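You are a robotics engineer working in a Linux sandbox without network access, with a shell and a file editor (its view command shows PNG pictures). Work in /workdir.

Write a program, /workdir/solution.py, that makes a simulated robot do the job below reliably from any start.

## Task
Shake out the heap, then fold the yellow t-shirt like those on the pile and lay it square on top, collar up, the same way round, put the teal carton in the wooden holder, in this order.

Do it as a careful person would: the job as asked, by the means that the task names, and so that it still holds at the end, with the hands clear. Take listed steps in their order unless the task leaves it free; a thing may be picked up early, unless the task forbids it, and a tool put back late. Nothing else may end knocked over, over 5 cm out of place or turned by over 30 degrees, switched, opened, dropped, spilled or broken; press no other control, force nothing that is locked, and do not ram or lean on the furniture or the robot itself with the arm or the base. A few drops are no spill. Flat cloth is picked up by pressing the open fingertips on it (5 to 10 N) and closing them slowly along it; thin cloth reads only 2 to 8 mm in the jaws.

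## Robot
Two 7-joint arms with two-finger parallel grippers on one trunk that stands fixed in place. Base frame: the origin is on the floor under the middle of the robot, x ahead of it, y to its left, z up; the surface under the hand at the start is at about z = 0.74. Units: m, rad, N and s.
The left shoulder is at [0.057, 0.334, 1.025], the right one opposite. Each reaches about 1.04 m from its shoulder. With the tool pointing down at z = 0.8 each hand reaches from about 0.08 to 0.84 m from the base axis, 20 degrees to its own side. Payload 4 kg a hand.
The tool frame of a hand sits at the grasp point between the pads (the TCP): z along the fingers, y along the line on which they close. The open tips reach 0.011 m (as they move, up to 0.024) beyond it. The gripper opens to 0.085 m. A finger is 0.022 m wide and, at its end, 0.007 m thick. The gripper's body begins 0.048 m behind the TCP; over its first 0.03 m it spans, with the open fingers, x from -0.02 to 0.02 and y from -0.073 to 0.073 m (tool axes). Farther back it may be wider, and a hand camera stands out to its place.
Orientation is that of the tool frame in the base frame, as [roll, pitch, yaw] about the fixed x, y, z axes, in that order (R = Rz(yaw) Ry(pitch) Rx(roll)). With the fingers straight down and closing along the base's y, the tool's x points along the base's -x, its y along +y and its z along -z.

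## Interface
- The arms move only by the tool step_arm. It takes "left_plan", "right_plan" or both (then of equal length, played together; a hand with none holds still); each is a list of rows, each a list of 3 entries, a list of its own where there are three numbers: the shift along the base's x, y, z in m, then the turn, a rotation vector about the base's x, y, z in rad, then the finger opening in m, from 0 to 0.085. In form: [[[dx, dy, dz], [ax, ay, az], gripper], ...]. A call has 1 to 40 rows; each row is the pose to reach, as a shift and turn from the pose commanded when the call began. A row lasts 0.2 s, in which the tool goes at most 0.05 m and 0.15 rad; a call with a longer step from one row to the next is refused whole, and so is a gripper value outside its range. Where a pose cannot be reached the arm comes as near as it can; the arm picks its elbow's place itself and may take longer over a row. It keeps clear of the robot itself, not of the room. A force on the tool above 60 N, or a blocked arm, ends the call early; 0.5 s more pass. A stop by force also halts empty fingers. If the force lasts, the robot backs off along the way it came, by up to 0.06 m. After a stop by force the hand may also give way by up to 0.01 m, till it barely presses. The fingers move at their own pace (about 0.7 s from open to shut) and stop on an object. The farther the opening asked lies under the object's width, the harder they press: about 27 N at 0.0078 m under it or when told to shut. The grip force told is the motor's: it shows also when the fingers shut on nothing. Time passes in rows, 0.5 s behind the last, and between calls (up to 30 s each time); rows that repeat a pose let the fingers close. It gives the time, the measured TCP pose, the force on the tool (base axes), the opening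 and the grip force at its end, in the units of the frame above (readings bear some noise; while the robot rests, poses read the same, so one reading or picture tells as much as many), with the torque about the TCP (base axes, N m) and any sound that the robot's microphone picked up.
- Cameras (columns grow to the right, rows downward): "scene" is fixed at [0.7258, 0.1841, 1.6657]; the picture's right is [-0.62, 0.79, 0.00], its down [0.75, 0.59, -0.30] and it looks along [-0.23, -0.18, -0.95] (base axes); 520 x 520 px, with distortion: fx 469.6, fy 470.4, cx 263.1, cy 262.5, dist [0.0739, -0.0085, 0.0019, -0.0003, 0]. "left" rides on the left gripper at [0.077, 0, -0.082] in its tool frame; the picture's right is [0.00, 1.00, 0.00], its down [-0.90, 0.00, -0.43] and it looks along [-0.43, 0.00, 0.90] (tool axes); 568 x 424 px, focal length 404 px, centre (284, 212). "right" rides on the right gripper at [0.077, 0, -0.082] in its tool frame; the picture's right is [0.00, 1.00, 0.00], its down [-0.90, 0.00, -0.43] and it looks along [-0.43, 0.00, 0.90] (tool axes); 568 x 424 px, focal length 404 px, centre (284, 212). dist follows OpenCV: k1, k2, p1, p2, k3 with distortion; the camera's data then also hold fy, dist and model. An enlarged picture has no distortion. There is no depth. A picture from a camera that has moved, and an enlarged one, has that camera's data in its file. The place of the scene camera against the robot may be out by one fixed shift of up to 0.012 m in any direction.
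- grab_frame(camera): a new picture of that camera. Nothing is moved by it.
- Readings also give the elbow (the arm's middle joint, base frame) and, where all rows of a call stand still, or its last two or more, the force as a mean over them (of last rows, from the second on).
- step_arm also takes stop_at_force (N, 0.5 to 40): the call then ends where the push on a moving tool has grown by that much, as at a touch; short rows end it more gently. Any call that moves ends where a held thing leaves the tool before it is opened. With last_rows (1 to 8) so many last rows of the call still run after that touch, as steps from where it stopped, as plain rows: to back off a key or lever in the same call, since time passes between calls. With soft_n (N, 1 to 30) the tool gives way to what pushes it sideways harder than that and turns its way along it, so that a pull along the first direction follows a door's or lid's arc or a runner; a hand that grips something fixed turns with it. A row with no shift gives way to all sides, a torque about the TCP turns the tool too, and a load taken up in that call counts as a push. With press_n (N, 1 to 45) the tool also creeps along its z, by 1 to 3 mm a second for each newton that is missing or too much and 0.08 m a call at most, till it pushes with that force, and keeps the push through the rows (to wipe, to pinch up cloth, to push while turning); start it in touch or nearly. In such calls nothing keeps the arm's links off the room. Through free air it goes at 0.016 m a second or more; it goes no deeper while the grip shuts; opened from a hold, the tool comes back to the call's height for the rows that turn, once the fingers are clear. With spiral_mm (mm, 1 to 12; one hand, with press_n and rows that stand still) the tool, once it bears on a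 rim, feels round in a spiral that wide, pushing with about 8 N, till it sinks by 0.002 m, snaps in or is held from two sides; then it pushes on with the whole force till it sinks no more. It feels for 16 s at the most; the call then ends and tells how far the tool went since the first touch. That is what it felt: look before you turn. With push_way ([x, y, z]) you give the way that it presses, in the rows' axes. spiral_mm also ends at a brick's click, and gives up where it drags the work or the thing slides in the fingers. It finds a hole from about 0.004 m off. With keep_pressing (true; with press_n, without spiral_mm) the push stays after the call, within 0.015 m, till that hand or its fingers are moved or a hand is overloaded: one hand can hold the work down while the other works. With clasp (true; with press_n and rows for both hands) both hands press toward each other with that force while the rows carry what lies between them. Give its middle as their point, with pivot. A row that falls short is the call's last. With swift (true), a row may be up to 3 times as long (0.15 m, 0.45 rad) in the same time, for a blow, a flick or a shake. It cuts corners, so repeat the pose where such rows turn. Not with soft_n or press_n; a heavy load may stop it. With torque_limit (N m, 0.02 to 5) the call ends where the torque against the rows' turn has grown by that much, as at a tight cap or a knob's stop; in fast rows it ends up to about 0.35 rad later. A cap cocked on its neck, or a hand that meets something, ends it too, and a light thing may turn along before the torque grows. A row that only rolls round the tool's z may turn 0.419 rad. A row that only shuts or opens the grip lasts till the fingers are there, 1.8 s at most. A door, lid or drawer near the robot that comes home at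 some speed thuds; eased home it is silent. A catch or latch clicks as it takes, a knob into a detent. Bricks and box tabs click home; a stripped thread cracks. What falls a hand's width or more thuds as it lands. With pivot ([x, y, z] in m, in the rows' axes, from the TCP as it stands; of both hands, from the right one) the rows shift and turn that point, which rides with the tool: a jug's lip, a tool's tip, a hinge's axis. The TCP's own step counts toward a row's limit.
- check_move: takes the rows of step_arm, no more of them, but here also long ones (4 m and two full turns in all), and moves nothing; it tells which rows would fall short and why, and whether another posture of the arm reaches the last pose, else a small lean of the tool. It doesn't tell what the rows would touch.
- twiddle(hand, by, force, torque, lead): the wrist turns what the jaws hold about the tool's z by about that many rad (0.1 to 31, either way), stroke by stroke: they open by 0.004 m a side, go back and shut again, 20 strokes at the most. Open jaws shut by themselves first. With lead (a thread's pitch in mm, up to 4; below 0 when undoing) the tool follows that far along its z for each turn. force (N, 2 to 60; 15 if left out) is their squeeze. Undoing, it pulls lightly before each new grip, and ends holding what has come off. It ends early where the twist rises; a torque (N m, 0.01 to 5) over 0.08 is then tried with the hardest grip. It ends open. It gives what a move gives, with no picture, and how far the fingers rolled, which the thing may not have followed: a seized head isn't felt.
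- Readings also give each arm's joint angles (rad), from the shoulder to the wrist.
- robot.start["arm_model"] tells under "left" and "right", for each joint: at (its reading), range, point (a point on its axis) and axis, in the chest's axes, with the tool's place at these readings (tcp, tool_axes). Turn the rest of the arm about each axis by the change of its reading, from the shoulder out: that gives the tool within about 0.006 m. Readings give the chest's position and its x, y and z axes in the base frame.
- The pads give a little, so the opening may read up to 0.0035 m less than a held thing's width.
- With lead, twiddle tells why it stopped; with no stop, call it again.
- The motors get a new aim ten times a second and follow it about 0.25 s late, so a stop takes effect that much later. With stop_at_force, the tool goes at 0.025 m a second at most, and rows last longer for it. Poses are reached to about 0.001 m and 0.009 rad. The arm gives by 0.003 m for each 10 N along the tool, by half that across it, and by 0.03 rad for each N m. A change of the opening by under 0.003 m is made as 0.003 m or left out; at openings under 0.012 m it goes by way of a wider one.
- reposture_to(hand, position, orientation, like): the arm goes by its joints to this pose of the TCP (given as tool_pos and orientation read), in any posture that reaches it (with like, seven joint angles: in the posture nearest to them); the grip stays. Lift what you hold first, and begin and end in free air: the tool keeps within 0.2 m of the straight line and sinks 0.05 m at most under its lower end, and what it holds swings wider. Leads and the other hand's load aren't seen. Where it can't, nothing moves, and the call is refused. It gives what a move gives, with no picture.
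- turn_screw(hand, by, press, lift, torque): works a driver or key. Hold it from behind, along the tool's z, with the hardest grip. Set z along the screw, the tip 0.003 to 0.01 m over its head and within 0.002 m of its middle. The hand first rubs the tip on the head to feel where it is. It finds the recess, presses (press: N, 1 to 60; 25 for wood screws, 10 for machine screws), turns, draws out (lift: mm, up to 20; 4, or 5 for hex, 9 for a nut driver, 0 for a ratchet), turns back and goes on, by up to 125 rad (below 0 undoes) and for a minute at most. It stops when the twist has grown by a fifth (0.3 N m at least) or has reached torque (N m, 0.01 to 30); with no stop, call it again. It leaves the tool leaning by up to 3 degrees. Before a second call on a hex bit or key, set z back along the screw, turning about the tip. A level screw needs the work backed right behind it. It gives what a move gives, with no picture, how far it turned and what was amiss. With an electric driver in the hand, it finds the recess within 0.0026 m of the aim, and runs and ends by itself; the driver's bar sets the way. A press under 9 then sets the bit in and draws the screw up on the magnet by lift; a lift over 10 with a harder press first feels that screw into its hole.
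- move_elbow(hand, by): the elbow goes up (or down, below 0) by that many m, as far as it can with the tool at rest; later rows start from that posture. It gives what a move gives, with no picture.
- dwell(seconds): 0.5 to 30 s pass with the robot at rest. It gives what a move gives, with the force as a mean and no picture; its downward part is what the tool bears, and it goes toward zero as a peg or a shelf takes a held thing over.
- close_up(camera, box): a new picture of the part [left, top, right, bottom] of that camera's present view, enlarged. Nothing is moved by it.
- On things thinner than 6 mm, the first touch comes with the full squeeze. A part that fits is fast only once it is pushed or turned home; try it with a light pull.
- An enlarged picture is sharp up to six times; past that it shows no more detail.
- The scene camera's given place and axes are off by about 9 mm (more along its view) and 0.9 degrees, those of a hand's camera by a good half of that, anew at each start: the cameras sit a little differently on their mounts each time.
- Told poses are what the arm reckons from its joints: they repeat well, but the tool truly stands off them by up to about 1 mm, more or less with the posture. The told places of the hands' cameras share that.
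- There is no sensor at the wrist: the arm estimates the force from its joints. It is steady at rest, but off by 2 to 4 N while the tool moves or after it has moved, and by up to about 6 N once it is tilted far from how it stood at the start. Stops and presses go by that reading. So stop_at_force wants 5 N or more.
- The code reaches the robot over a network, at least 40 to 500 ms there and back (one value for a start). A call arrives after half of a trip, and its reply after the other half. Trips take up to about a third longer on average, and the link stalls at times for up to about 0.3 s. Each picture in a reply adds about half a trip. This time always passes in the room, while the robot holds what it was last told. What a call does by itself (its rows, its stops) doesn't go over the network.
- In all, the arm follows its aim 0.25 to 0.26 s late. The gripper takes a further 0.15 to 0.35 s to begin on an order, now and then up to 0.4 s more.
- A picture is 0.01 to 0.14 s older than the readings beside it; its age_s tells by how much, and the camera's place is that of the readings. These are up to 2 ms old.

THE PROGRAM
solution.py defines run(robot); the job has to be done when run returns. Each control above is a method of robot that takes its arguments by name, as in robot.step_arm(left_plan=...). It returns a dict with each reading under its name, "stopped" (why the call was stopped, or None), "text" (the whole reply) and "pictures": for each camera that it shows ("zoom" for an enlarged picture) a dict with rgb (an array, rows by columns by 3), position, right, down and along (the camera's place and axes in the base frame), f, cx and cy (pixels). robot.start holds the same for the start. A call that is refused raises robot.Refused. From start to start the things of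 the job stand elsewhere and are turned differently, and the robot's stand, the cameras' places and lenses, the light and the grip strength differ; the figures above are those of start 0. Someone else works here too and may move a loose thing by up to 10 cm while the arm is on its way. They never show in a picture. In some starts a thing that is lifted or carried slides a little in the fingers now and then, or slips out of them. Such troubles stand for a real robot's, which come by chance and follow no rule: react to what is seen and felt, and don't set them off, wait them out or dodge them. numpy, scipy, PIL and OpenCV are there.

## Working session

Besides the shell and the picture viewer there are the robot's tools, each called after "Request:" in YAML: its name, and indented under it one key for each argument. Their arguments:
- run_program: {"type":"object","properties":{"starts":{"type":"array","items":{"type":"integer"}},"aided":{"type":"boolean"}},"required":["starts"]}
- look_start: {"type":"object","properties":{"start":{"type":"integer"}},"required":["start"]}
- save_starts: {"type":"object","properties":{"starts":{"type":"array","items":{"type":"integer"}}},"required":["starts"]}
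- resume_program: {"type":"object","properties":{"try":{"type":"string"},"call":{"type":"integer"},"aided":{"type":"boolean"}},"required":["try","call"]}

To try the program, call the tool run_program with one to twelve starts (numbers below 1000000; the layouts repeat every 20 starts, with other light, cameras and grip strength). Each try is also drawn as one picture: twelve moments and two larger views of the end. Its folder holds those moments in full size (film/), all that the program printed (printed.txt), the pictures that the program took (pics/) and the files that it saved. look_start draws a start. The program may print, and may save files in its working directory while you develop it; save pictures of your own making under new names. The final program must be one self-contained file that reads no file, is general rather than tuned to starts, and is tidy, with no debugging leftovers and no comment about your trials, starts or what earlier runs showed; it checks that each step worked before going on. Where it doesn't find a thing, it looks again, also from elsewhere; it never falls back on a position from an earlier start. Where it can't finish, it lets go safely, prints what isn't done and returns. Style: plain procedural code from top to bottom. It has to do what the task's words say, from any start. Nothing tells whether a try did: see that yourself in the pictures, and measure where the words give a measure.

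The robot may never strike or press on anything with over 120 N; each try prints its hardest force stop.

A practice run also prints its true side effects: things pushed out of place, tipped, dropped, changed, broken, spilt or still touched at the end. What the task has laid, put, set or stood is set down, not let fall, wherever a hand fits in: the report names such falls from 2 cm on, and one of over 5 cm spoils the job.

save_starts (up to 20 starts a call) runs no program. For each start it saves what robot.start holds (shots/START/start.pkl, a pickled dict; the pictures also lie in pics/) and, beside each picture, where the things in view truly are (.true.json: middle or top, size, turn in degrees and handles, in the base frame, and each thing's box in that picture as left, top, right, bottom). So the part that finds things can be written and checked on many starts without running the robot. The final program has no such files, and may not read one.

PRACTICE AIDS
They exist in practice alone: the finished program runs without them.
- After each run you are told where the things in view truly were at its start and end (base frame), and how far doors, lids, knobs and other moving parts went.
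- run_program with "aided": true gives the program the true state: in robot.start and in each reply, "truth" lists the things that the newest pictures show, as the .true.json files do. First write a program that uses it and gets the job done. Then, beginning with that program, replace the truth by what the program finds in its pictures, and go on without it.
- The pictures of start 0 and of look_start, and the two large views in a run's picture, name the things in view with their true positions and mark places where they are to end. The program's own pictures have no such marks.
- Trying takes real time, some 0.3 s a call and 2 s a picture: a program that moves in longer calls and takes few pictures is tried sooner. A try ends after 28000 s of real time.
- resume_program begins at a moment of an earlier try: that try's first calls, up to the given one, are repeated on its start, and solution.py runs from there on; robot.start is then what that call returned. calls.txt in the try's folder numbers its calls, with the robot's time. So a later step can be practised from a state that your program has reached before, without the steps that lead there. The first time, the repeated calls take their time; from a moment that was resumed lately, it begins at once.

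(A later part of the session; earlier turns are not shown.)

```bash
cd /workdir; for f in dev/a_*.py dev/b_*.py dev/c_*.py; do echo "#### $f"; cat $f; done
```

```text
#### dev/a_core.py
"""Shake out a t-shirt, fold it, lay it on its pile, then put the carton in its holder."""
import itertools

import cv2
import numpy as np
from scipy import ndimage, optimize
from scipy.spatial.transform import Rotation
import pickle, time  #DBG
_log = open('log.txt', 'w')  #DBG
def log(*a): print(*a, file=_log, flush=True)  #DBG

TABLE = 0.74
UP = np.array([0.0, 0.0, 1.0])
HANDS = ("left", "right")
SIDE = {"left": 1, "right": -1}
SHOULDER = {hand: np.array([0.06, 0.334 * SIDE[hand], 1.025]) for hand in HANDS}
UPPER_ARM, FOREARM, WRIST_TO_TCP, TIP = 0.421, 0.314, 0.309, 0.02
ELBOW_UP = [0.0, 0.3, 0.0, 1.6, 0.0, 1.1, 0.0]
CAMERA_PLACE, CAMERA_LOOKS = np.array([0.077, 0.0, -0.082]), np.array([-0.43, 0.0, 0.903])
OPEN = 0.085
CLOTH_IN_JAWS = 0.0009

# The top view: rows run toward the robot, columns to its right.
PIXEL = 0.002
VIEW_X, VIEW_Y = (0.40, 1.10), (-0.50, 0.70)

bot = {}


class Failed(Exception):
    """The job cannot be finished."""


class Mishap(Exception):
    """A step went wrong and has to be done again."""


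# ---------------------------------------------------------------- geometry

def unit(v):
    return np.asarray(v, float) / max(np.linalg.norm(v), 1e-9)


def heading(angle):
    return np.array([np.cos(angle), np.sin(angle)])


def bearing(v):
    return np.arctan2(v[1], v[0])


def wrap(angle, period=2 * np.pi):
    return (angle + period / 2) % period - period / 2


def left_of(v):
    return np.array([-v[1], v[0]])


def at(xy, height):
    return np.array([xy[0], xy[1], TABLE + height])


def turn(vector):
    return Rotation.from_rotvec(vector).as_matrix()


def angle_between(axes, others):
    return Rotation.from_matrix(axes @ others.T).magnitude()


def aim(yaw, tilt=0.0, toward=None):
    """Tool axes: fingers down, camera on the side of yaw, then the tips swung toward a bearing."""
    toward = yaw if toward is None else toward
    swing = turn(tilt * np.array([np.sin(toward), -np.cos(toward), 0.0]))
    return swing @ turn(yaw * UP) @ np.diag([1.0, -1.0, -1.0])


def outward(hand, point):
    return bearing(point[:2] - SHOULDER[hand][:2])


def arm_joints(hand, point, axes):
    """Elbow and wrist for a tool pose with the elbow up, or None where the arm does not reach."""
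    wrist = point - WRIST_TO_TCP * axes[:, 2]
    span = wrist - SHOULDER[hand]
    length = np.linalg.norm(span)
    if not 0.27 < length < 0.715:
        return None
    rise = np.arcsin(span[2] / length) + np.arccos(
        (length ** 2 + UPPER_ARM ** 2 - FOREARM ** 2) / (2 * length * UPPER_ARM))
    elbow = SHOULDER[hand] + UPPER_ARM * np.append(np.cos(rise) * unit(span[:2]), np.sin(rise))
    return (elbow, wrist) if rise < 1.45 and unit(wrist - elbow) @ axes[:, 2] > np.cos(1.9) else None


def within_reach(hand, point, axes):
    """The pose, swung about the fingertips as little as it takes for the arm to reach it."""
    tip = point + TIP * axes[:, 2]
    swing = unit(np.cross(axes[:, 2], tip - SHOULDER[hand]))
    for angle in sorted(0.02 * np.arange(-40, 80), key=abs):
        swung = turn(angle * swing) @ axes
        if arm_joints(hand, tip - TIP * swung[:, 2], swung):
            return tip - TIP * swung[:, 2], swung
    return point, axes


def arm_balls(hand, point, axes):
    """Centres and radii of balls that cover the hand, its camera and the arm."""
    joints = arm_joints(hand, point, axes)
    if joints is None:
        return None
    elbow, wrist = joints
    on_tool = np.array([[0, 0, 0, 0.025], [0, 0.04, -0.06, 0.03], [0, -0.04, -0.06, 0.03], [0.077, 0, -0.1, 0.035],
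                        [0, 0, -0.12, 0.045], [0.05, 0, -0.17, 0.05], [0, 0, -0.21, 0.05], [0, 0, -0.26, 0.055]])
    links = np.vstack([np.linspace(wrist, elbow, 6), np.linspace(elbow, SHOULDER[hand], 6)])
    return np.vstack([point + on_tool[:, :3] @ axes.T, links]), np.append(on_tool[:, 3], np.full(12, 0.06))


def arm_gap(poses):
    """Least distance between the two arms at these poses; below zero where they meet or do not reach."""
    balls = [arm_balls(hand, *poses[hand][:2]) for hand in poses]
    if any(b is None for b in balls):
        return -1.0
    if len(balls) == 1:
        return 1.0
    (a, ra), (b, rb) = balls
    return (np.linalg.norm(a[:, None] - b[None], axis=2) - ra[:, None] - rb[None]).min()


def clear_axes(points, yaws):
    """Tool axes for hands at these points, tilted as little as reach and the gap between the arms allow."""
    combos = [(0.0, {})]
    for hand, point in points.items():
        options = []
        for veer in (0.0, 0.5, 1.0):
            toward = outward(hand, point) - SIDE[hand] * veer
            tilts = [t for t in np.arange(0, 1.5, 0.1) if arm_joints(hand, point, aim(yaws[hand], t, toward))]
            options += [(t + 0.1 * veer, aim(yaws[hand], t, toward)) for t in tilts[:7:2]]
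        options = options or [(9.0, within_reach(hand, point, aim(yaws[hand]))[1])]
        combos = [(cost + more, {**chosen, hand: (point, axes)}) for cost, chosen in combos for more, axes in options]
    widest = None
    for _, chosen in sorted(combos, key=lambda combo: combo[0]):
        gap = arm_gap(chosen)
        if widest is None or gap > widest[0]:
            widest = gap, chosen
        if gap > 0.035:
            break
    return {hand: pose[1] for hand, pose in widest[1].items()}


# ---------------------------------------------------------------- moving

def place(hand):
    return np.array(bot["reading"][hand + "_tool_pos"], float)


def attitude(hand):
    return Rotation.from_euler("xyz", bot["reading"][hand + "_orientation"]).as_matrix()


def jaws(hand):
    return bot["reading"][hand + "_opening"]


def holds_cloth(hand):
    return bot["goal"][hand][2] < 0.002 and jaws(hand) > CLOTH_IN_JAWS


def subdivide(stations, longest, widest):
    """Rows of {hand: (point, axes, opening)} from the first station through the others, in bounded steps."""
    rows = []
    for start, end in zip(stations, stations[1:]):
        legs = {hand: (end[hand][0] - start[hand][0], Rotation.from_matrix(end[hand][1] @ start[hand][1].T).as_rotvec())
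                for hand in end}
        count = max(max(np.linalg.norm(way) / longest, np.linalg.norm(spin) / widest, 1) for way, spin in legs.values())
        for share in np.linspace(0, 1, int(np.ceil(count)) + 1)[1:]:
            rows.append({hand: (start[hand][0] + share * way, turn(share * spin) @ start[hand][1], end[hand][2])
                         for hand, (way, spin) in legs.items()})
    return rows


def off_pose(hand, point, axes):
    return np.linalg.norm(place(hand) - point) > 0.01 or angle_between(attitude(hand), axes) > 0.1


def move(paths, pace=0.045, rest=0, **options):
    """Take each hand through its (point, axes, opening) stations, in step; None keeps a value.

    Returns why the move did not get to its end, or None.
    """
    paths = {hand: path if isinstance(path, list) else [path] for hand, path in paths.items()}
    stations = [{hand: bot["goal"][hand] for hand in paths}]
    for k in range(max(map(len, paths.values()))):
        stations.append({hand: [old if new is None else new for old, new in zip(stations[-1][hand], path[:k + 1][-1])]
                         for hand, path in paths.items()})
    swift = pace > 0.05
    rows = [{hand: (*within_reach(hand, *pose[:2]), pose[2]) for hand, pose in row.items()}
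            for row in subdivide(stations, pace, 0.26 if swift else 0.12)]
    rows = subdivide(stations[:1] + rows, *((0.148, 0.4) if swift else (0.049, 0.148)))
    rows += rows[-1:] * (rest + swift)
    if swift:
        options["swift"] = True
    gaps = [arm_gap({**bot["goal"], **row}) for row in [{}] + rows]
    log('  rows', len(rows), 'gap %.3f' % min(gaps))  #DBG
    if any(-1 < gap < min(0, gaps[0]) - 0.01 for gap in gaps):
        raise Mishap("the arms would meet")
    for first in range(0, len(rows), 40):
        batch, plans = rows[first:first + 40], {}
        for hand in paths:
            point, axes, _ = bot["goal"][hand]
            plans[hand + "_plan"] = [[(p - point).tolist(), Rotation.from_matrix(a @ axes.T).as_rotvec().tolist(), float(o)]
                                     for p, a, o in (row[hand] for row in batch)]
        _t = time.time()  #DBG
        bot["reading"] = bot["robot"].step_arm(**plans, **options)
        stopped = bot["reading"]["stopped"]
        if not stopped and "press_n" not in options and any(off_pose(hand, *batch[-1][hand][:2]) for hand in paths):
            log('  late', [np.round(place(hand) - batch[-1][hand][0], 3) for hand in paths])  #DBG
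            bot["reading"] = bot["robot"].dwell(seconds=0.5)
        for hand, (point, axes, opening) in batch[-1].items():
            log(' ', hand[0], 't=%.1f' % bot['reading']['time'], 'w%.0f' % (time.time() - _t), np.round(place(hand), 3), 'e%.3f' % np.linalg.norm(place(hand) - point), 'r%.2f' % Rotation.from_matrix(attitude(hand) @ axes.T).magnitude(), jaws(hand), bot['reading'][hand + '_wrist_force'], np.round(bot['reading'][hand + '_joint angles'], 1).tolist(), (stopped or '')[:90])  #DBG
            if "press_n" in options:
                point = place(hand) - 0.0003 * options["press_n"] * UP
            elif stopped or off_pose(hand, point, axes):
                point, axes, stopped = place(hand), attitude(hand), stopped or "the arm fell short"
            bot["goal"][hand] = point, axes, opening
        if stopped:
            return stopped
    return None


def shift(hands, by, opening=None, **options):
    return move({hand: (bot["goal"][hand][0] + by, None, opening) for hand in hands}, **options)


def rest_pose(hand):
    return np.array([0.52, 0.35 * SIDE[hand], 1.03]), aim(0, 0.15), OPEN


def settle_posture(hand):
    """Bring an empty hand to its rest pose with the elbow up and the last joint in mid range."""
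    point, axes, _ = rest_pose(hand)
    bot["reading"] = bot["robot"].reposture_to(hand=hand, position=point.tolist(), like=ELBOW_UP,
                                               orientation=Rotation.from_matrix(axes).as_euler("xyz").tolist())
    log('posture', hand, bot['reading']['time'], bot['reading'][hand + '_joint angles'])  #DBG
    bot["goal"][hand] = place(hand), attitude(hand), bot["goal"][hand][2]


def begin(robot):
    bot.update(robot=robot, reading=robot.start, mount=np.zeros(6), dice=np.random.default_rng(0))
    bot["grips used"] = []
    bot["goal"] = {hand: (place(hand), attitude(hand), min(jaws(hand), OPEN)) for hand in HANDS}
    bot["goal"] = {h: (p, a, o if o > 0.02 else 0.0) for h, (p, a, o) in bot["goal"].items()}  #DBG


# ---------------------------------------------------------------- seeing

def picture():
    """A picture from the left hand's camera, whose place is corrected for how it sits on its mount."""
    reply = bot["robot"].grab_frame(camera="left")
    bot['truth'] = {t['name']: t for t in sorted(reply.get('truth') or [], key=lambda t: t.get('centre', [0, 0, 0])[2])}  #DBG
    shot, mount = reply["pictures"]["left"], bot["mount"]
    axes = np.column_stack([shot["right"], shot["down"], shot["along"]])
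    return {**shot, "position": shot["position"] + axes @ mount[:3], "axes": axes @ turn(mount[3:])}


def look_from(spot, height, yaw=0.0, tilt=0.45):
    """Take a picture with the camera at this height and aimed at the spot; both hands must be empty."""
    for hand in HANDS:
        joints = bot["reading"][hand + "_joint angles"]
        if abs(joints[0]) > 2.4 or min(joints[1], joints[3], joints[5] + 0.2) < 0 or abs(joints[6]) > 2.8:
            settle_posture(hand)
    axes = aim(yaw, tilt)
    along = axes @ CAMERA_LOOKS
    point = at(spot, 0) + height / along[2] * along - axes @ CAMERA_PLACE
    move({"left": (point, axes, OPEN), "right": rest_pose("right")}, pace=0.09, rest=1)
    return picture()


def matched_rays(shots):
    """(pair of pictures, pair of rays in the camera's axes) for the features that two pictures share."""
    sift = cv2.SIFT_create(contrastThreshold=0.015)
    found = [sift.detectAndCompute(cv2.cvtColor(shot["rgb"], cv2.COLOR_RGB2GRAY), None) for shot in shots]
    for pair in itertools.combinations([k for k in range(len(shots)) if len(found[k][0]) > 1], 2):
        for best, second in cv2.BFMatcher().knnMatch(*(found[k][1] for k in pair), k=2):
            if best.distance < 0.8 * second.distance:
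                pixels = [found[k][0][i].pt for k, i in zip(pair, (best.queryIdx, best.trainIdx))]
                yield pair, [unit([u - shots[k]["cx"], v - shots[k]["cy"], shots[k]["f"]])
                             for k, (u, v) in zip(pair, pixels)]


def calibrate(spot):
    """Find how the camera sits on its mount: the rays to one thing from different attitudes must meet."""
    shots = [look_from(spot, *view) for view in ((0.46, 1.3, 0.45), (0.3, 0.8, 0.2), (0.36, 0, 0.1), (0.5, 0, 0.5),
                                                 (0.4, -1.2, 0.5), (0.26, -1.5, 0.1))]
    pickle.dump(shots, open('cal.pkl', 'wb'))  #DBG
    matches = list(matched_rays(shots))
    if len(matches) < 50:
        return
    pairs, rays = map(np.array, zip(*matches))
    origins, axes = (np.array([shot[key] for shot in shots])[pairs] for key in ("position", "axes"))

    def cast(mount):
        return origins + axes @ mount[:3], np.einsum("nkij,nkj->nki", axes @ turn(mount[3:]), rays)

    def gaps(mount):
        starts, ways = cast(mount)
        normals = np.cross(ways[:, 0], ways[:, 1])
        return np.sum(normals * (starts[:, 0] - starts[:, 1]), axis=1) / (np.linalg.norm(normals, axis=1) + 1e-6)

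    mount = np.zeros(6)
    starts, ways = cast(mount)
    spots = starts + ways * ((TABLE + 0.03 - starts[..., 2]) / ways[..., 2])[..., None]
    on_table = np.linalg.norm(spots[:, 0] - spots[:, 1], axis=1) < 0.05
    for scale in (0.008, 0.004, 0.002, 0.001, 0.0005, 0.0005):
        weights = on_table / (1 + (gaps(mount) / scale) ** 2)
        mount = optimize.least_squares(lambda m: np.concatenate([weights * gaps(m), 0.2 * m[:3], 0.1 * m[3:]]), mount).x
    log('CAL', np.round(mount * 1000, 1), on_table.sum(), np.sum(abs(gaps(mount)) < 0.001))  #DBG
    if abs(mount).max() < 0.05:
        bot["mount"] = mount


def project(shot, points):
    right, down, depth = np.moveaxis((points - shot["position"]) @ shot["axes"], -1, 0)
    depth = np.maximum(depth, 1e-3)
    return shot["cx"] + shot["f"] * right / depth, shot["cy"] + shot["f"] * down / depth


def to_table(pixels):
    """Top view pixels (column, row) as places (x, y)."""
    return np.array([VIEW_X[1], VIEW_Y[1]]) - PIXEL * np.asarray(pixels, float)[..., ::-1]


def to_view(places):
    return ((np.array([VIEW_X[1], VIEW_Y[1]]) - np.asarray(places)) / PIXEL)[..., ::-1]


def view_grid():
    rows, columns = np.mgrid[:round(np.ptp(VIEW_X) / PIXEL), :round(np.ptp(VIEW_Y) / PIXEL)]
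    return to_table(np.dstack([columns, rows]))


GRID = view_grid()


def top_view(shot, height=0.003):
    """The picture as seen from straight above, true at this height, with the table made neutral grey."""
< truncated lines 348-369 >
...ion, value = hsv(view)
    return (hue > 35) & (hue < 60) & (saturation > 0.48) & (value > 0.08)


def disc(radius):
    size = 2 * max(round(radius / PIXEL), 1) + 1
    return cv2.getStructuringElement(cv2.MORPH_ELLIPSE, (size, size))


def blobs(mask, least_area):
    """The filled connected parts of a mask, the largest first."""
    labels, count = ndimage.label(cv2.morphologyEx(mask.astype(np.uint8), cv2.MORPH_OPEN, disc(0.002)))
    sizes = np.bincount(labels.ravel())[1:] * PIXEL ** 2
    return [ndimage.binary_fill_holes(labels == k + 1) for k in np.argsort(-sizes) if sizes[k] >= least_area]


def area(mask):
    return mask.sum() * PIXEL ** 2


def outline(mask):
    contours, _ = cv2.findContours(mask.astype(np.uint8), cv2.RETR_EXTERNAL, cv2.CHAIN_APPROX_NONE)
    return to_table(max(contours, key=len)[:, 0])


def nearest_edge(mask, spot):
    edge = outline(mask)
    return edge[np.linalg.norm(edge - spot, axis=1).argmin()]


def farthest(mask, way):
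    if not mask.any():
        raise Mishap("the shirt is not where it was")
    reach = GRID[mask] @ way
    return GRID[mask][reach > reach.max() - 0.002].mean(axis=0)


def sample(image, places):
    pixels = to_view(places)
    return ndimage.map_coordinates(image.astype(np.float32), [pixels[..., 1], pixels[..., 0]], order=1,
                                   mode="nearest")

def dump(name, shot, view=None, marks=(), **extra):  #DBG
    bot['n'] = bot.get('n', 0) + 1  #DBG
    name = '%02d_%s' % (bot['n'], name)  #DBG
    pickle.dump(dict(shot=shot, truth=bot.get('truth'), **extra), open(name + '.pkl', 'wb'))  #DBG
    if view is None:  #DBG
        cv2.imwrite(name + '.png', shot['rgb'][:, :, ::-1]); return  #DBG
    im = np.clip(view[:, :, ::-1] * 215, 0, 255).astype(np.uint8).copy()  #DBG
    for m in marks:  #DBG
        q = np.round(to_view(np.atleast_2d(m)[:, :2])).astype(np.int32)  #DBG
        cv2.circle(im, tuple(map(int, q[0])), 3, (0, 0, 255), 1)  #DBG
        cv2.polylines(im, [q], False, (255, 0, 0), 1)  #DBG
    cv2.imwrite(name + '.png', im[30:340, 220:560] if not extra.get('pile') else im[70:340, 10:280])  #DBG
    t = bot.get('truth', {}).get('yellow t-shirt')  #DBG
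    log('DUMP', name, {k: t[k] for k in ('own_corners', 'neck', 'lies_open', 'top_z')} if t else '')  #DBG
#### dev/b_cloth.py


# ---------------------------------------------------------------- handling cloth

LAY_Y = -0.07
PINCH = 0.035

# The way (x, height, pitch) of hands that lay a hanging shirt out, and the way that the left one then leaves.
TOWARD_ROBOT = ((0.93, 0.46, 0.6), (0.93, 0.37, 0.6), (0.73, 0.21, 0.7), (0.545, 0.07, 0.75), (0.54, 0.025, 0.75)), (-0.03, 0.02)
AWAY_FROM_ROBOT = ((0.46, 0.5, 0.0), (0.47, 0.42, 0.0), (0.685, 0.23, 0.2), (0.875, 0.07, 0.5), (0.9, 0.025, 0.6)), (0.005, 0.045)


def fingertips(axes, opening):
    """From the TCP to the lowest edge of the fingertips."""
    return axes @ [-0.011 * np.clip(8 * axes[2, 0], -1, 1), 0, 0.024 - 0.013 * (opening / OPEN) ** 2]


def holding(point, axes):
    """The station of a shut hand that has its cloth at this point."""
    return point - TIP * axes[:, 2], axes, None


def held(hand):
    point, axes, _ = bot["goal"][hand]
    return point + TIP * axes[:, 2]


def carry(paths, **options):
    """Move hands that hold cloth, and make sure that they get there and still hold it."""
    stopped = move(paths, **options)
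    if not all(holds_cloth(hand) for hand in paths):
        raise Mishap("the cloth slipped")
    if stopped and "stop_at_force" not in options:
        raise Mishap("an arm was held up")


def pinch_poses(hand, spot, across, yaw_cost):
    """Reachable (cost, point, axes, yaw) to pinch a spot with the jaws closing along across, the best first."""
    poses = []
    spot = spot if len(spot) == 3 else at(spot, 0)
    for yaw in outward(hand, spot) + np.arange(-2.4, 2.41, 0.15):
        twist = wrap(yaw - bearing(across) - np.pi / 2, np.pi)
        for tilt in np.arange(-0.4, 1.01, 0.1):
            axes = aim(yaw, tilt)
            point = spot - fingertips(axes, PINCH)
            cost = twist ** 2 + (0.6 if tilt > 0 else 1.2) * tilt ** 2 + yaw_cost(yaw)
            if cost < 5 and abs(yaw) < 2.9 and arm_joints(hand, point, axes):
                poses.append((cost, point, axes, yaw))
    return sorted(poses, key=lambda pose: pose[0])


def facing(angle):
    """The cost of a yaw for a hand that is to have its camera on the side of this bearing."""
    return lambda yaw: np.inf if abs(yaw - angle) > np.pi / 2 else 0.0


def plan_pinch(spots):
    """(cost, {hand: (point, axes, yaw)}) for {hand: (spot, across, yaw cost)} with the arms clear of each other."""
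    combos = [(0.0, {})]
    for hand in spots:
        poses = pinch_poses(hand, *spots[hand])
        poses = poses[:80] + poses[80::5]
        combos = [(cost + pose[0], {**chosen, hand: pose[1:]}) for cost, chosen in combos for pose in poses]
    for cost, chosen in sorted(combos, key=lambda combo: combo[0])[:8000]:
        if arm_gap(chosen) > 0.03 and arm_gap({hand: within_reach(hand, point + 0.07 * UP, axes)
                                               for hand, (point, axes, _) in chosen.items()}) > 0.028:
            return cost, chosen
    return np.inf, None


def pinch(poses):
    """Press the open fingertips on the cloth and close them along it; tells whether each hand got hold."""
    if poses is None:
        raise Mishap("the cloth is out of reach")
    over = {hand: [(poses[hand][0] + offset, poses[hand][1], PINCH) for offset in ([0, 0.05 * SIDE[hand], 0.14], 0.07 * UP)]
            if hand in poses else rest_pose(hand) for hand in HANDS}
    try:
        move(over, pace=0.09)
    except Mishap:
        move({hand: rest_pose(hand) for hand in HANDS}, pace=0.09)
        move(over, pace=0.09)
    move({hand: (pose[0] + 0.005 * UP, pose[1], None) for hand, pose in poses.items()}, pace=0.03)
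    move({hand: [(None, None, PINCH), (None, None, 0.0)] for hand in poses}, press_n=7, push_way=[0, 0, -1])
    if all(holds_cloth(hand) for hand in poses):
        return True
    log('MISSED')  #DBG
    let_go({hand: np.zeros(2) for hand in poses})
    return False


def let_go(away):
    """Open the jaws and leave the way given for each hand, then upward."""
    move({hand: (None, None, 0.03) for hand in away})
    move({hand: [(bot["goal"][hand][0] + np.append(way, height), None, None) for height in (0.015, 0.08)]
          for hand, way in away.items()})


def shake(hands):
    """Jerk the hanging shirt up and down, to and fro."""
    jerks = [np.array([0.05, 0, -0.09]), np.array([0.05, 0, -0.09]), np.zeros(3), np.zeros(3)] * 3
    carry({hand: [(bot["goal"][hand][0] + jerk, None, None) for jerk in jerks] for hand in hands}, pace=0.14)


def trail_out(hand):
    """Let the shirt hang from one hand, shake it, and lay it out lengthwise."""
    start, end = np.array([0.87, LAY_Y + 0.15 * SIDE[hand]]), np.array([0.51, LAY_Y - 0.13 * SIDE[hand]])
    axes = aim(0, 0.3)
    carry({hand: [holding(at(held(hand), 0.57), axes), holding(at(start - [0.1, 0], 0.58), axes)]})
    shake([hand])
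    carry({hand: [holding(at(start, 0.48), axes), holding(at(end, 0.02), axes)]})
    let_go({hand: 0.04 * unit(end - start)})


def lift_path(ends, yaws):
    """Stations that lift two held spots and swing them round to face the robot, and the hands' yaws at the end."""
    line, middle = ends["left"] - ends["right"], (ends["left"] + ends["right"]) / 2
    swing = wrap(np.pi / 2 - bearing(line))
    last = {hand: np.copysign(np.pi / 2, yaws[hand] + swing) for hand in HANDS}
    paths = {hand: [] for hand in HANDS}
    for share, height in ((0, 0.12), (0.25, 0.24), (0.5, 0.34), (0.75, 0.44), (1, 0.52)):
        centre = middle + share * (np.array([0.68, LAY_Y]) - middle)
        half = 0.47 * np.linalg.norm(line) * heading(bearing(line) + share * swing)
        points = {hand: at(centre + SIDE[hand] * half, height) for hand in HANDS}
        axes = clear_axes(points, {hand: yaws[hand] + share * (last[hand] - yaws[hand]) for hand in HANDS})
        for hand in HANDS:
            paths[hand].append(holding(points[hand], axes[hand]))
    return paths, last


def hang(poses):
    """Lift the shirt by two points so that it faces the robot, and pull it taut; gives the hands' yaws."""
    width = np.linalg.norm(held("left") - held("right"))
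    paths, yaws = lift_path({hand: held(hand)[:2] for hand in HANDS}, {hand: poses[hand][2] for hand in HANDS})
    carry(paths)
    carry({hand: (bot["goal"][hand][0] + [0, SIDE[hand] * (0.54 - width) / 2, 0], None, None) for hand in HANDS},
          pace=0.003, stop_at_force=5)
    carry({hand: (bot["goal"][hand][0] - [0, SIDE[hand] * 0.006, 0], None, None) for hand in HANDS})
    return yaws


def lay_out(poses, way, leave):
    """Hang the shirt from two pinched points, shake it and lay it out."""
    yaws = hang(poses)
    shake(HANDS)
    width = held("left")[1] - held("right")[1]
    log('WIDTH', width, yaws)  #DBG
    paths = {}
    for hand in HANDS:
        inward = aim(yaws[hand], 0.4 if yaws[hand] * SIDE[hand] < 0 else 0.15, -SIDE[hand] * np.pi / 2)
        paths[hand] = [holding(at([x, LAY_Y + SIDE[hand] * width / 2], height), turn([0, -pitch, 0]) @ inward)
                       for x, height, pitch in way]
    carry(paths, pace=0.04)
    let_go({hand: np.multiply(leave, [1, SIDE[hand]]) for hand in HANDS})


def recover():
    """Free the hands after a mishap; cloth that one of them still holds up is laid on the table."""
    lifting = [hand for hand in HANDS if holds_cloth(hand) and held(hand)[2] > TABLE + 0.04][-1:]
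    free = [hand for hand in HANDS if hand not in lifting]
    move({hand: (None, None, 0.04) for hand in free})
    for hand in free:
        clear = bot["goal"][hand][0] + [0, 0.03 * SIDE[hand], 0.08 if place(hand)[2] < 1.0 else 0.0]
        move({hand: [(clear, None, None), rest_pose(hand)]})
    for hand in lifting:
        trail_out(hand)
#### dev/c_shape.py


# ---------------------------------------------------------------- the shirt's shape

# Half the outline of a flat t-shirt: toward the collar, to the left; the collar's tips are at zero.
LENGTH, HALF_WIDTH = 0.44, 0.155
HALF_PATTERN = np.array([[-0.013, 0], [-0.01, 0.03], [0, 0.05], [-0.05, 0.15], [-0.1, 0.235], [-0.185, 0.197],
                         [-0.18, HALF_WIDTH], [-LENGTH, HALF_WIDTH], [-LENGTH, 0]])
PATTERN = np.vstack([HALF_PATTERN, HALF_PATTERN[-2:0:-1] * [1, -1]])


def from_frame(frame, points):
    """Points given along and across a frame (x, y, angle) as places on the table."""
    along = heading(frame[2])
    return frame[:2] + np.asarray(points) @ np.array([along, left_of(along)])


def into_frame(frame, places):
    along = heading(frame[2])
    return (np.asarray(places) - frame[:2]) @ np.array([along, left_of(along)]).T


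def filled(polygon):
    return cv2.fillPoly(np.zeros(GRID.shape[:2], np.uint8), [np.round(to_view(polygon)).astype(np.int32)], 1) > 0


def along_edges(polygon, step=0.008):
    return np.vstack([np.linspace(a, b, max(round(np.linalg.norm(b - a) / step), 1), endpoint=False)
                      for a, b in zip(polygon, np.roll(polygon, -1, axis=0))])


def edge_distance(mask):
    """Distance from the mask's edge, below zero inside."""
    inside = mask.astype(np.uint8)
    return PIXEL * (cv2.distanceTransform(1 - inside, cv2.DIST_L2, 3) - cv2.distanceTransform(inside, cv2.DIST_L2, 3))


def fit_pattern(mask, angles):
    """The frame in which the flat pattern fits the mask best, and how much of the two overlaps."""
    distance, points = edge_distance(mask), along_edges(PATTERN)
    middle = GRID[mask].mean(axis=0)
    fits = []
    for angle in angles:
        frame = np.append(middle + 0.215 * heading(angle), angle)
        for scale in (0.03, 0.006):
            frame = optimize.least_squares(lambda f: sample(distance, from_frame(f, points)), frame, loss="cauchy",
                                           f_scale=scale, x_scale=[1, 1, 5], diff_step=None, max_nfev=15).x
        pattern = filled(from_frame(frame, PATTERN))
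        fits.append(((pattern & mask).sum() / (pattern | mask).sum(), frame))
    return max(fits, key=lambda fit: fit[0])[::-1]


def find_shoulders(mask):
    """The frame in which collar and shoulders of the pattern fit the mask's edge best, and the mean misfit."""
    distance = edge_distance(mask)
    top = along_edges(PATTERN, 0.005)
    top = top[(top[:, 0] > -0.062) & (abs(top[:, 1]) < 0.18)]
    weights = np.where(abs(top[:, 1]) < 0.065, 2.0, 1.0)
    chest = np.array([[along, across] for along in (-0.08, -0.11, -0.14) for across in np.linspace(-0.12, 0.12, 7)])

    def misfit(frame):
        off = np.minimum(abs(sample(distance, from_frame(frame, top))), 0.012)
        return np.average(off, weights=weights) + 0.02 * np.mean(sample(distance, from_frame(frame, chest)) > 0)

    edge = outline(mask)
    starts = []
    for k in range(0, len(edge), 5):
        angle = bearing(edge[k - 50] - edge[(k + 50) % len(edge)]) + np.pi / 2
        starts += [np.append(edge[k] + 0.01 * heading(a), a) for a in (angle, angle + np.pi)]
    fits = [optimize.least_squares(lambda f: sample(distance, from_frame(f, top)), frame, loss="cauchy", f_scale=0.005,
                                   x_scale=[1, 1, 8], max_nfev=15).x for frame in sorted(starts, key=misfit)[:12]]
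    frame = min(fits, key=misfit)
    return frame, misfit(frame)


def printed(view, mask):
    """Where the print shows on the cloth: it is much less red than the rest."""
    soft = cv2.GaussianBlur(view, (0, 0), 1)
    redness = soft[..., 0] / np.maximum(soft[..., 1], 0.02)
    inner = cv2.erode(mask.astype(np.uint8), disc(0.012)) > 0
    return inner & (redness < 0.9 * np.median(redness[mask])) & (soft[..., 1] > 0.55 * np.median(soft[mask][:, 1]))


def rectangle(length, width):
    return np.array([[1, 1], [1, -1], [-1, -1], [-1, 1]]) * [length / 2, width / 2]


def box_frame(mask, angle):
    """(frame, length, width) of the smallest box round a mask; the frame sits in the middle, turned near angle."""
    middle, _, turned = cv2.minAreaRect(outline(mask).astype(np.float32))
    frame = np.array([*middle, angle + wrap(np.radians(turned) - angle, np.pi / 2)])
    return frame, *np.ptp(into_frame(frame, outline(mask)), axis=0)


def hull_corners(mask):
    """The corners of the shirt's hull in order, each as (place, way out, share of cloth around it)."""
    hull = cv2.convexHull(outline(mask).astype(np.float32))
    found = []
    cloth = GRID[mask]
    for point in cv2.approxPolyDP(hull, 0.014, True)[:, 0].astype(float):
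        near = cloth[np.linalg.norm(cloth - point, axis=1) < 0.05]
        found.append((point, unit(point - near.mean(axis=0)), len(near) * PIXEL ** 2 / (np.pi * 0.05 ** 2)))
    return found


def covered(mask, frame, polygon):
    """The share of a polygon, given in the frame, that the mask covers."""
    return mask[filled(from_frame(frame, polygon))].mean()
```

```bash
cd /workdir; sed -n 345,372p dev/a_core.py; for f in dev/d_*.py; do echo "#### $f"; cat $f; done
```

```text
def top_view(shot, height=0.003):
    """The picture as seen from straight above, true at this height, with the table made neutral grey."""
    u, v = project(shot, np.dstack([GRID, np.full(GRID.shape[:2], TABLE + height)]))
    view = cv2.remap(shot["rgb"].astype(np.float32), u.astype(np.float32), v.astype(np.float32), cv2.INTER_LINEAR)
    return view / table_white(shot)


def table_white(shot):
    """The colour of the lit table; its cast is taken from the parts that are not overexposed."""
    colours = np.maximum(shot["rgb"][::4, ::4].reshape(-1, 3), 1).astype(np.float32)
    pale = colours[np.ptp(colours, axis=1) < 0.25 * colours.max(axis=1)]
    sound = pale[pale.max(axis=1) < 252]
    if len(sound) < 50:
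        return np.float32(255)
    bright = sound[sound[:, 1] >= 0.85 * np.percentile(sound[:, 1], 97)]
    return np.median(bright / bright[:, 1:2], axis=0) * np.float32(np.percentile(pale[:, 1], 80))


def hsv(view):
    return cv2.split(cv2.cvtColor(cv2.GaussianBlur(view, (0, 0), 0.7), cv2.COLOR_RGB2HSV))


def yellow(view):
    hue, saturation, value = hsv(view)
    return (hue > 35) & (hue < 60) & (saturation > 0.48) & (value > 0.08)


def disc(radius):
#### dev/d_spread.py


# ---------------------------------------------------------------- shaking the heap out

BODY = np.array([[-0.06, 0.145], [-0.43, 0.145], [-0.43, -0.145], [-0.06, -0.145]])
SLEEVE = np.array([[-0.07, 0.16], [-0.103, 0.226], [-0.176, 0.194], [-0.17, 0.16]])
SLEEVE_TIP = np.array([-0.1, 0.235])
LEAST_PRINT = 0.0003


def look_at_table(height=0.003):
    """Top view and mask of the loose shirt; no mask if it is not on the free part of the table."""
    shot = look_from((0.645, -0.04), 0.62, tilt=0.55)
    view = top_view(shot, height)
    found = blobs(yellow(view) & ~bot["board"], 0.004)
    bot['shot'] = shot  #DBG
    return view, found[0] if found else None


def see_shirt():
    mask = look_at_table()[1]
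    if mask is None:
        raise Mishap("the shirt is not where it was")
    return mask


def edge_grip(mask, frame, point, angle, side):
    """(spot, way out) on the cloth's edge nearest to a point of the pattern's left half, or its mirror image."""
    out = heading(frame[2] + side * angle)
    return nearest_edge(mask, from_frame(frame, np.multiply(point, [1, side]))) - 0.01 * out, out


def pair_grips(left, right):
    """The plan to pinch two (spot, way out) and hang the shirt from them without twisting it."""
    swing = wrap(np.pi / 2 - bearing(left[0] - right[0]))
    if abs(swing) > 1.95:
        return np.inf, None

    def yaw_cost(hand):
        return lambda yaw: 0.2 * (abs(yaw + swing) - np.pi / 2) ** 2 + 0.4 * ((yaw + swing) * SIDE[hand] > 0)

    cost, poses = plan_pinch({"left": (*left, yaw_cost("left")), "right": (*right, yaw_cost("right"))})
    return cost + 0.3 * swing ** 2, poses


def edge_grips(mask, one, other, turn_over):
    """The plan to take the shirt by the ends of an edge, so that it is laid with the other or the same face up."""
    lies_left = (GRID[mask].mean(axis=0) - other[0]) @ left_of(one[0] - other[0]) > 0
    return pair_grips(one, other) if lies_left == turn_over else pair_grips(other, one)


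def hem_corner(mask, frame, side):
    return edge_grip(mask, frame, (-LENGTH - 0.02, HALF_WIDTH + 0.02), 2.36, side)


def hem_grips(mask, frame, turn_over):
    """The plan to take the shirt by its hem; it is then laid away from the robot, which shows the other face."""
    return edge_grips(mask, hem_corner(mask, frame, 1), hem_corner(mask, frame, -1), not turn_over)


def shoulder_grips(mask, frame, turn_over):
    return pair_grips(*(edge_grip(mask, frame, (-0.05, 0.15), 0.47, SIDE[hand] * (1 if turn_over else -1))
                        for hand in HANDS))


def side_grips(mask, frame, turn_over):
    """The plan to take the shirt by a shoulder and the hem below it, so that it is laid crosswise."""
    plans = [edge_grips(mask, edge_grip(mask, frame, (-0.047, 0.14), 0.47, side), hem_corner(mask, frame, side), turn_over)
             for side in (1, -1)]
    return min(plans, key=lambda plan: plan[0])


def corner_grips(mask, dice):
    """The plan to take a crumpled shirt by two neighbouring corners, or a heap by one."""
    corners = [(point - 0.014 * out, out, share) for point, out, share in hull_corners(mask)]
    plans = []
    if max(np.linalg.norm(a[0] - b[0]) for a in corners for b in corners) > 0.35:
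        for a, b in zip(corners, corners[1:] + corners[:1]):
            span = np.linalg.norm(a[0] - b[0])
            merit = 8 * (a[2] + b[2]) + 5 * abs(span - 0.3) + 2 * (max(a[0][0], b[0][0]) < 0.6) + dice()
            if 0.2 < span < 0.44:
                plans += [(merit + 0.2 * cost, poses) for cost, poses in (pair_grips(a[:2], b[:2]), pair_grips(b[:2], a[:2]))]
    for corner, hand in itertools.product(corners, HANDS):
        cost, poses = plan_pinch({hand: (*corner[:2], facing(0))})
        plans.append((20 + 10 * corner[2] + 0.2 * cost + 2 * (hand == "left") + dice(), poses))
    return min(plans, key=lambda plan: plan[0])


def choose_grips(mask, frame, overlap, front_up):
    """Where to take the shirt next, on the way to its lying flat, face down, with the collar toward the robot.

    A kind of grip that has been used twice in a row is passed over.
    """
    collar, misfit = (frame, 0) if overlap > 0.85 else find_shoulders(mask)
    log('CHOOSE overlap %.2f misfit %.4f front %d' % (overlap, misfit, front_up), np.round(frame, 2), np.round(collar, 2))  #DBG
    used = bot["grips used"]
    for kind, suits, plan, fit, turn_over in (("hem", overlap > 0.78, hem_grips, frame, front_up),
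                                              ("shoulders", misfit < 0.0045, shoulder_grips, collar, front_up),
                                              ("side", overlap > 0.76, side_grips, frame, front_up),
                                              ("collar", misfit < 0.0045, shoulder_grips, collar, not front_up)):
        poses = plan(mask, fit, turn_over)[1] if suits and used[-2:] != [kind, kind] else None
        if poses:
            used.append(kind)
            return poses
    used.append("corners")
    return corner_grips(mask, lambda: bot["dice"].uniform(0, 0.3 * len(used)))[1]


def ready_frame(mask):
    """The frame of a shirt that lies open with its collar out and toward the robot, else None."""
    frame, _ = fit_pattern(mask, [np.pi])
    collar, misfit = find_shoulders(mask)
    along, across = into_frame(frame, collar[:2])
    beyond = edge_distance(filled(from_frame(frame, PATTERN)))[mask].max()
    log('READY angle %.2f body %.3f misfit %.4f along %.3f across %.3f turn %.2f beyond %.3f' % (wrap(frame[2] - np.pi), covered(mask, frame, BODY), misfit, along, across, wrap(collar[2] - frame[2]), beyond))  #DBG
    if (abs(wrap(frame[2] - np.pi)) < 0.25 and covered(mask, frame, BODY) > 0.96 and beyond < 0.04
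            and misfit < 0.0045 and abs(along) < 0.025 and abs(across) < 0.02):
        return np.append(from_frame(frame, [along, across / 2]), frame[2])
    return None


def tucked_sleeves(mask, frame):
    """The hands on whose side a sleeve does not lie out."""
    log('SLEEVES', [round(covered(mask, frame, SLEEVE * [1, -SIDE[hand]]), 2) for hand in HANDS])  #DBG
    return [hand for hand in HANDS if covered(mask, frame, SLEEVE * [1, -SIDE[hand]]) < 0.85]


def shake_out():
    """Shake the shirt out and lay it down until it lies face down with its collar toward the robot; gives its mask and frame."""
    for attempt in range(12):
        if bot["reading"]["time"] > 800: raise Failed("time")  #DBG
        view, mask = look_at_table()
        if mask is None:
            take_off_pile()
            continue
        frame, overlap = fit_pattern(mask, np.arange(8) * np.pi / 4)
        front_up = area(printed(view, mask)) > LEAST_PRINT
        ready = ready_frame(mask) if attempt and overlap > 0.8 and not front_up else None
        if ready is not None and (bot["grips used"][-1:] == ["hem"] or not tucked_sleeves(mask, ready)):
            show('flat', ready)  #DBG
            return mask, ready
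        poses = choose_grips(mask, frame, overlap, front_up)
        dump('lay_' + bot['grips used'][-1][:4], bot['shot'], view, [np.array([p[0][:2] + TIP * p[1][:2, 2], p[0][:2] + TIP * p[1][:2, 2] + (0.04 if h == 'left' else 0.015) * heading(p[2])]) for h, p in (poses or {}).items()])  #DBG
        if not pinch(poses):
            continue
        if len(poses) == 1:
            trail_out(*poses)
        else:
            lay_out(poses, *(AWAY_FROM_ROBOT if bot["grips used"][-1] == "hem" else TOWARD_ROBOT))
    raise Mishap("the shirt would not lie flat")


# ---------------------------------------------------------------- smoothing it out

def zone(frame, along=(-1, 1), across=(-1, 1)):
    """The part of the top view between these bounds in a frame."""
    x, y = np.moveaxis(into_frame(frame, GRID), -1, 0)
    return (x > min(along)) & (x < max(along)) & (y > min(across)) & (y < max(across))


def take(mask, grips, inset):
    """Pinch the shirt inside its outermost points for {hand: (zone, way out, camera's side)}; gives the poses and inset.

    After a miss it looks again and goes farther in.
    """
    for depth in inset + np.array([0.0, 0.007, 0.014]):
        _, poses = plan_pinch({hand: (farthest(mask & part, out) - depth * out, out, facing(side))
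                               for hand, (part, out, side) in grips.items()})
        if pinch(poses):
            return poses, depth
        mask = see_shirt()
    raise Mishap("the cloth will not be pinched")


def draw(targets, ways):
    """Draw held cloth along the table toward these places and leave it there."""
    move({hand: [holding(at(spot, 0.015), bot["goal"][hand][1]) for spot in (held(hand), target)]
          for hand, target in targets.items()}, pace=0.015)
    let_go({hand: 0.025 * way for hand, way in ways.items()})


def flip_sleeves(mask, frame, hands):
    """Lift tucked sleeves, set them down moving inward so that their ends trail out, and slide them back."""
    inward = {hand: heading(frame[2] + SIDE[hand] * np.pi / 2) for hand in hands}
    poses, _ = take(mask, {hand: (zone(frame, across=-SIDE[hand] * np.array([0.155, 0.165])),
                                  heading(frame[2] - SIDE[hand] * 0.5), SIDE[hand] * np.pi / 2) for hand in hands}, 0.01)
    path = ((0.015, 0.015, 0.06), (0.04, 0.02, 0.105), (0.04, 0.02, 0.105), (0.025, 0.035, 0.08), (0.005, 0.075, 0.025),
            (0.003, 0.07, 0.012), (0, 0.008, 0.012))
    carry({hand: [holding(at(held(hand)[:2] - back * heading(frame[2]) + across * inward[hand], height), poses[hand][1])
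                  for back, across, height in path] for hand in hands}, pace=0.025)
    let_go({hand: np.zeros(2) for hand in hands})


def pull_sleeves(mask, frame):
    """Draw the sleeves out flat by their tips."""
    ways = {hand: heading(frame[2] - SIDE[hand] * 1.35) for hand in HANDS}
    _, inset = take(mask, {hand: (zone(frame, (-0.22, 0)), ways[hand], 0) for hand in HANDS}, 0.01)
    draw({hand: from_frame(frame, SLEEVE_TIP * [1, -SIDE[hand]]) - (inset - 0.003) * ways[hand] for hand in HANDS}, ways)


def pull_hem(mask, frame):
    """Draw the body out flat by the corners of the hem."""
    ways = {hand: heading(wrap(frame[2] + np.pi) + SIDE[hand] * np.pi / 4) for hand in HANDS}
    _, inset = take(mask, {hand: (True, way, bearing(way) - SIDE[hand] * np.pi / 2) for hand, way in ways.items()}, 0.016)
    corner = np.array([-LENGTH, HALF_WIDTH - 0.004]) + 0.6 * inset * np.array([1, -1])
    draw({hand: from_frame(frame, corner * [1, -SIDE[hand]]) for hand in HANDS}, ways)


def smooth_shirt(mask, frame):
    """Bring out sleeves that are tucked in; gives the mask and frame of the flat shirt."""
    for _ in range(2):
        tucked = tucked_sleeves(mask, frame)
        if not tucked:
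            break
        flip_sleeves(mask, frame, tucked)
        mask = see_shirt()
        show('flip', frame)  #DBG
        pull_sleeves(mask, frame)
        mask = see_shirt()
        show('pull', frame)  #DBG
        if covered(mask, frame, BODY) < 0.98:
            pull_hem(mask, frame)
            mask = see_shirt()
            show('hem', frame)  #DBG
        frame = ready_frame(mask)
        if frame is None:
            raise Mishap("the shirt got out of shape")
    return mask, frame


def show(name, frame=None, marks=None):  #DBG
    dump(name, bot['shot'], top_view(bot['shot']), marks or ([] if frame is None else [from_frame(frame, PATTERN)[[0, 2, 4, 5, 6, 7, 9, 10, 11, 12, 14]][k] for k in range(11)]))  #DBG
```

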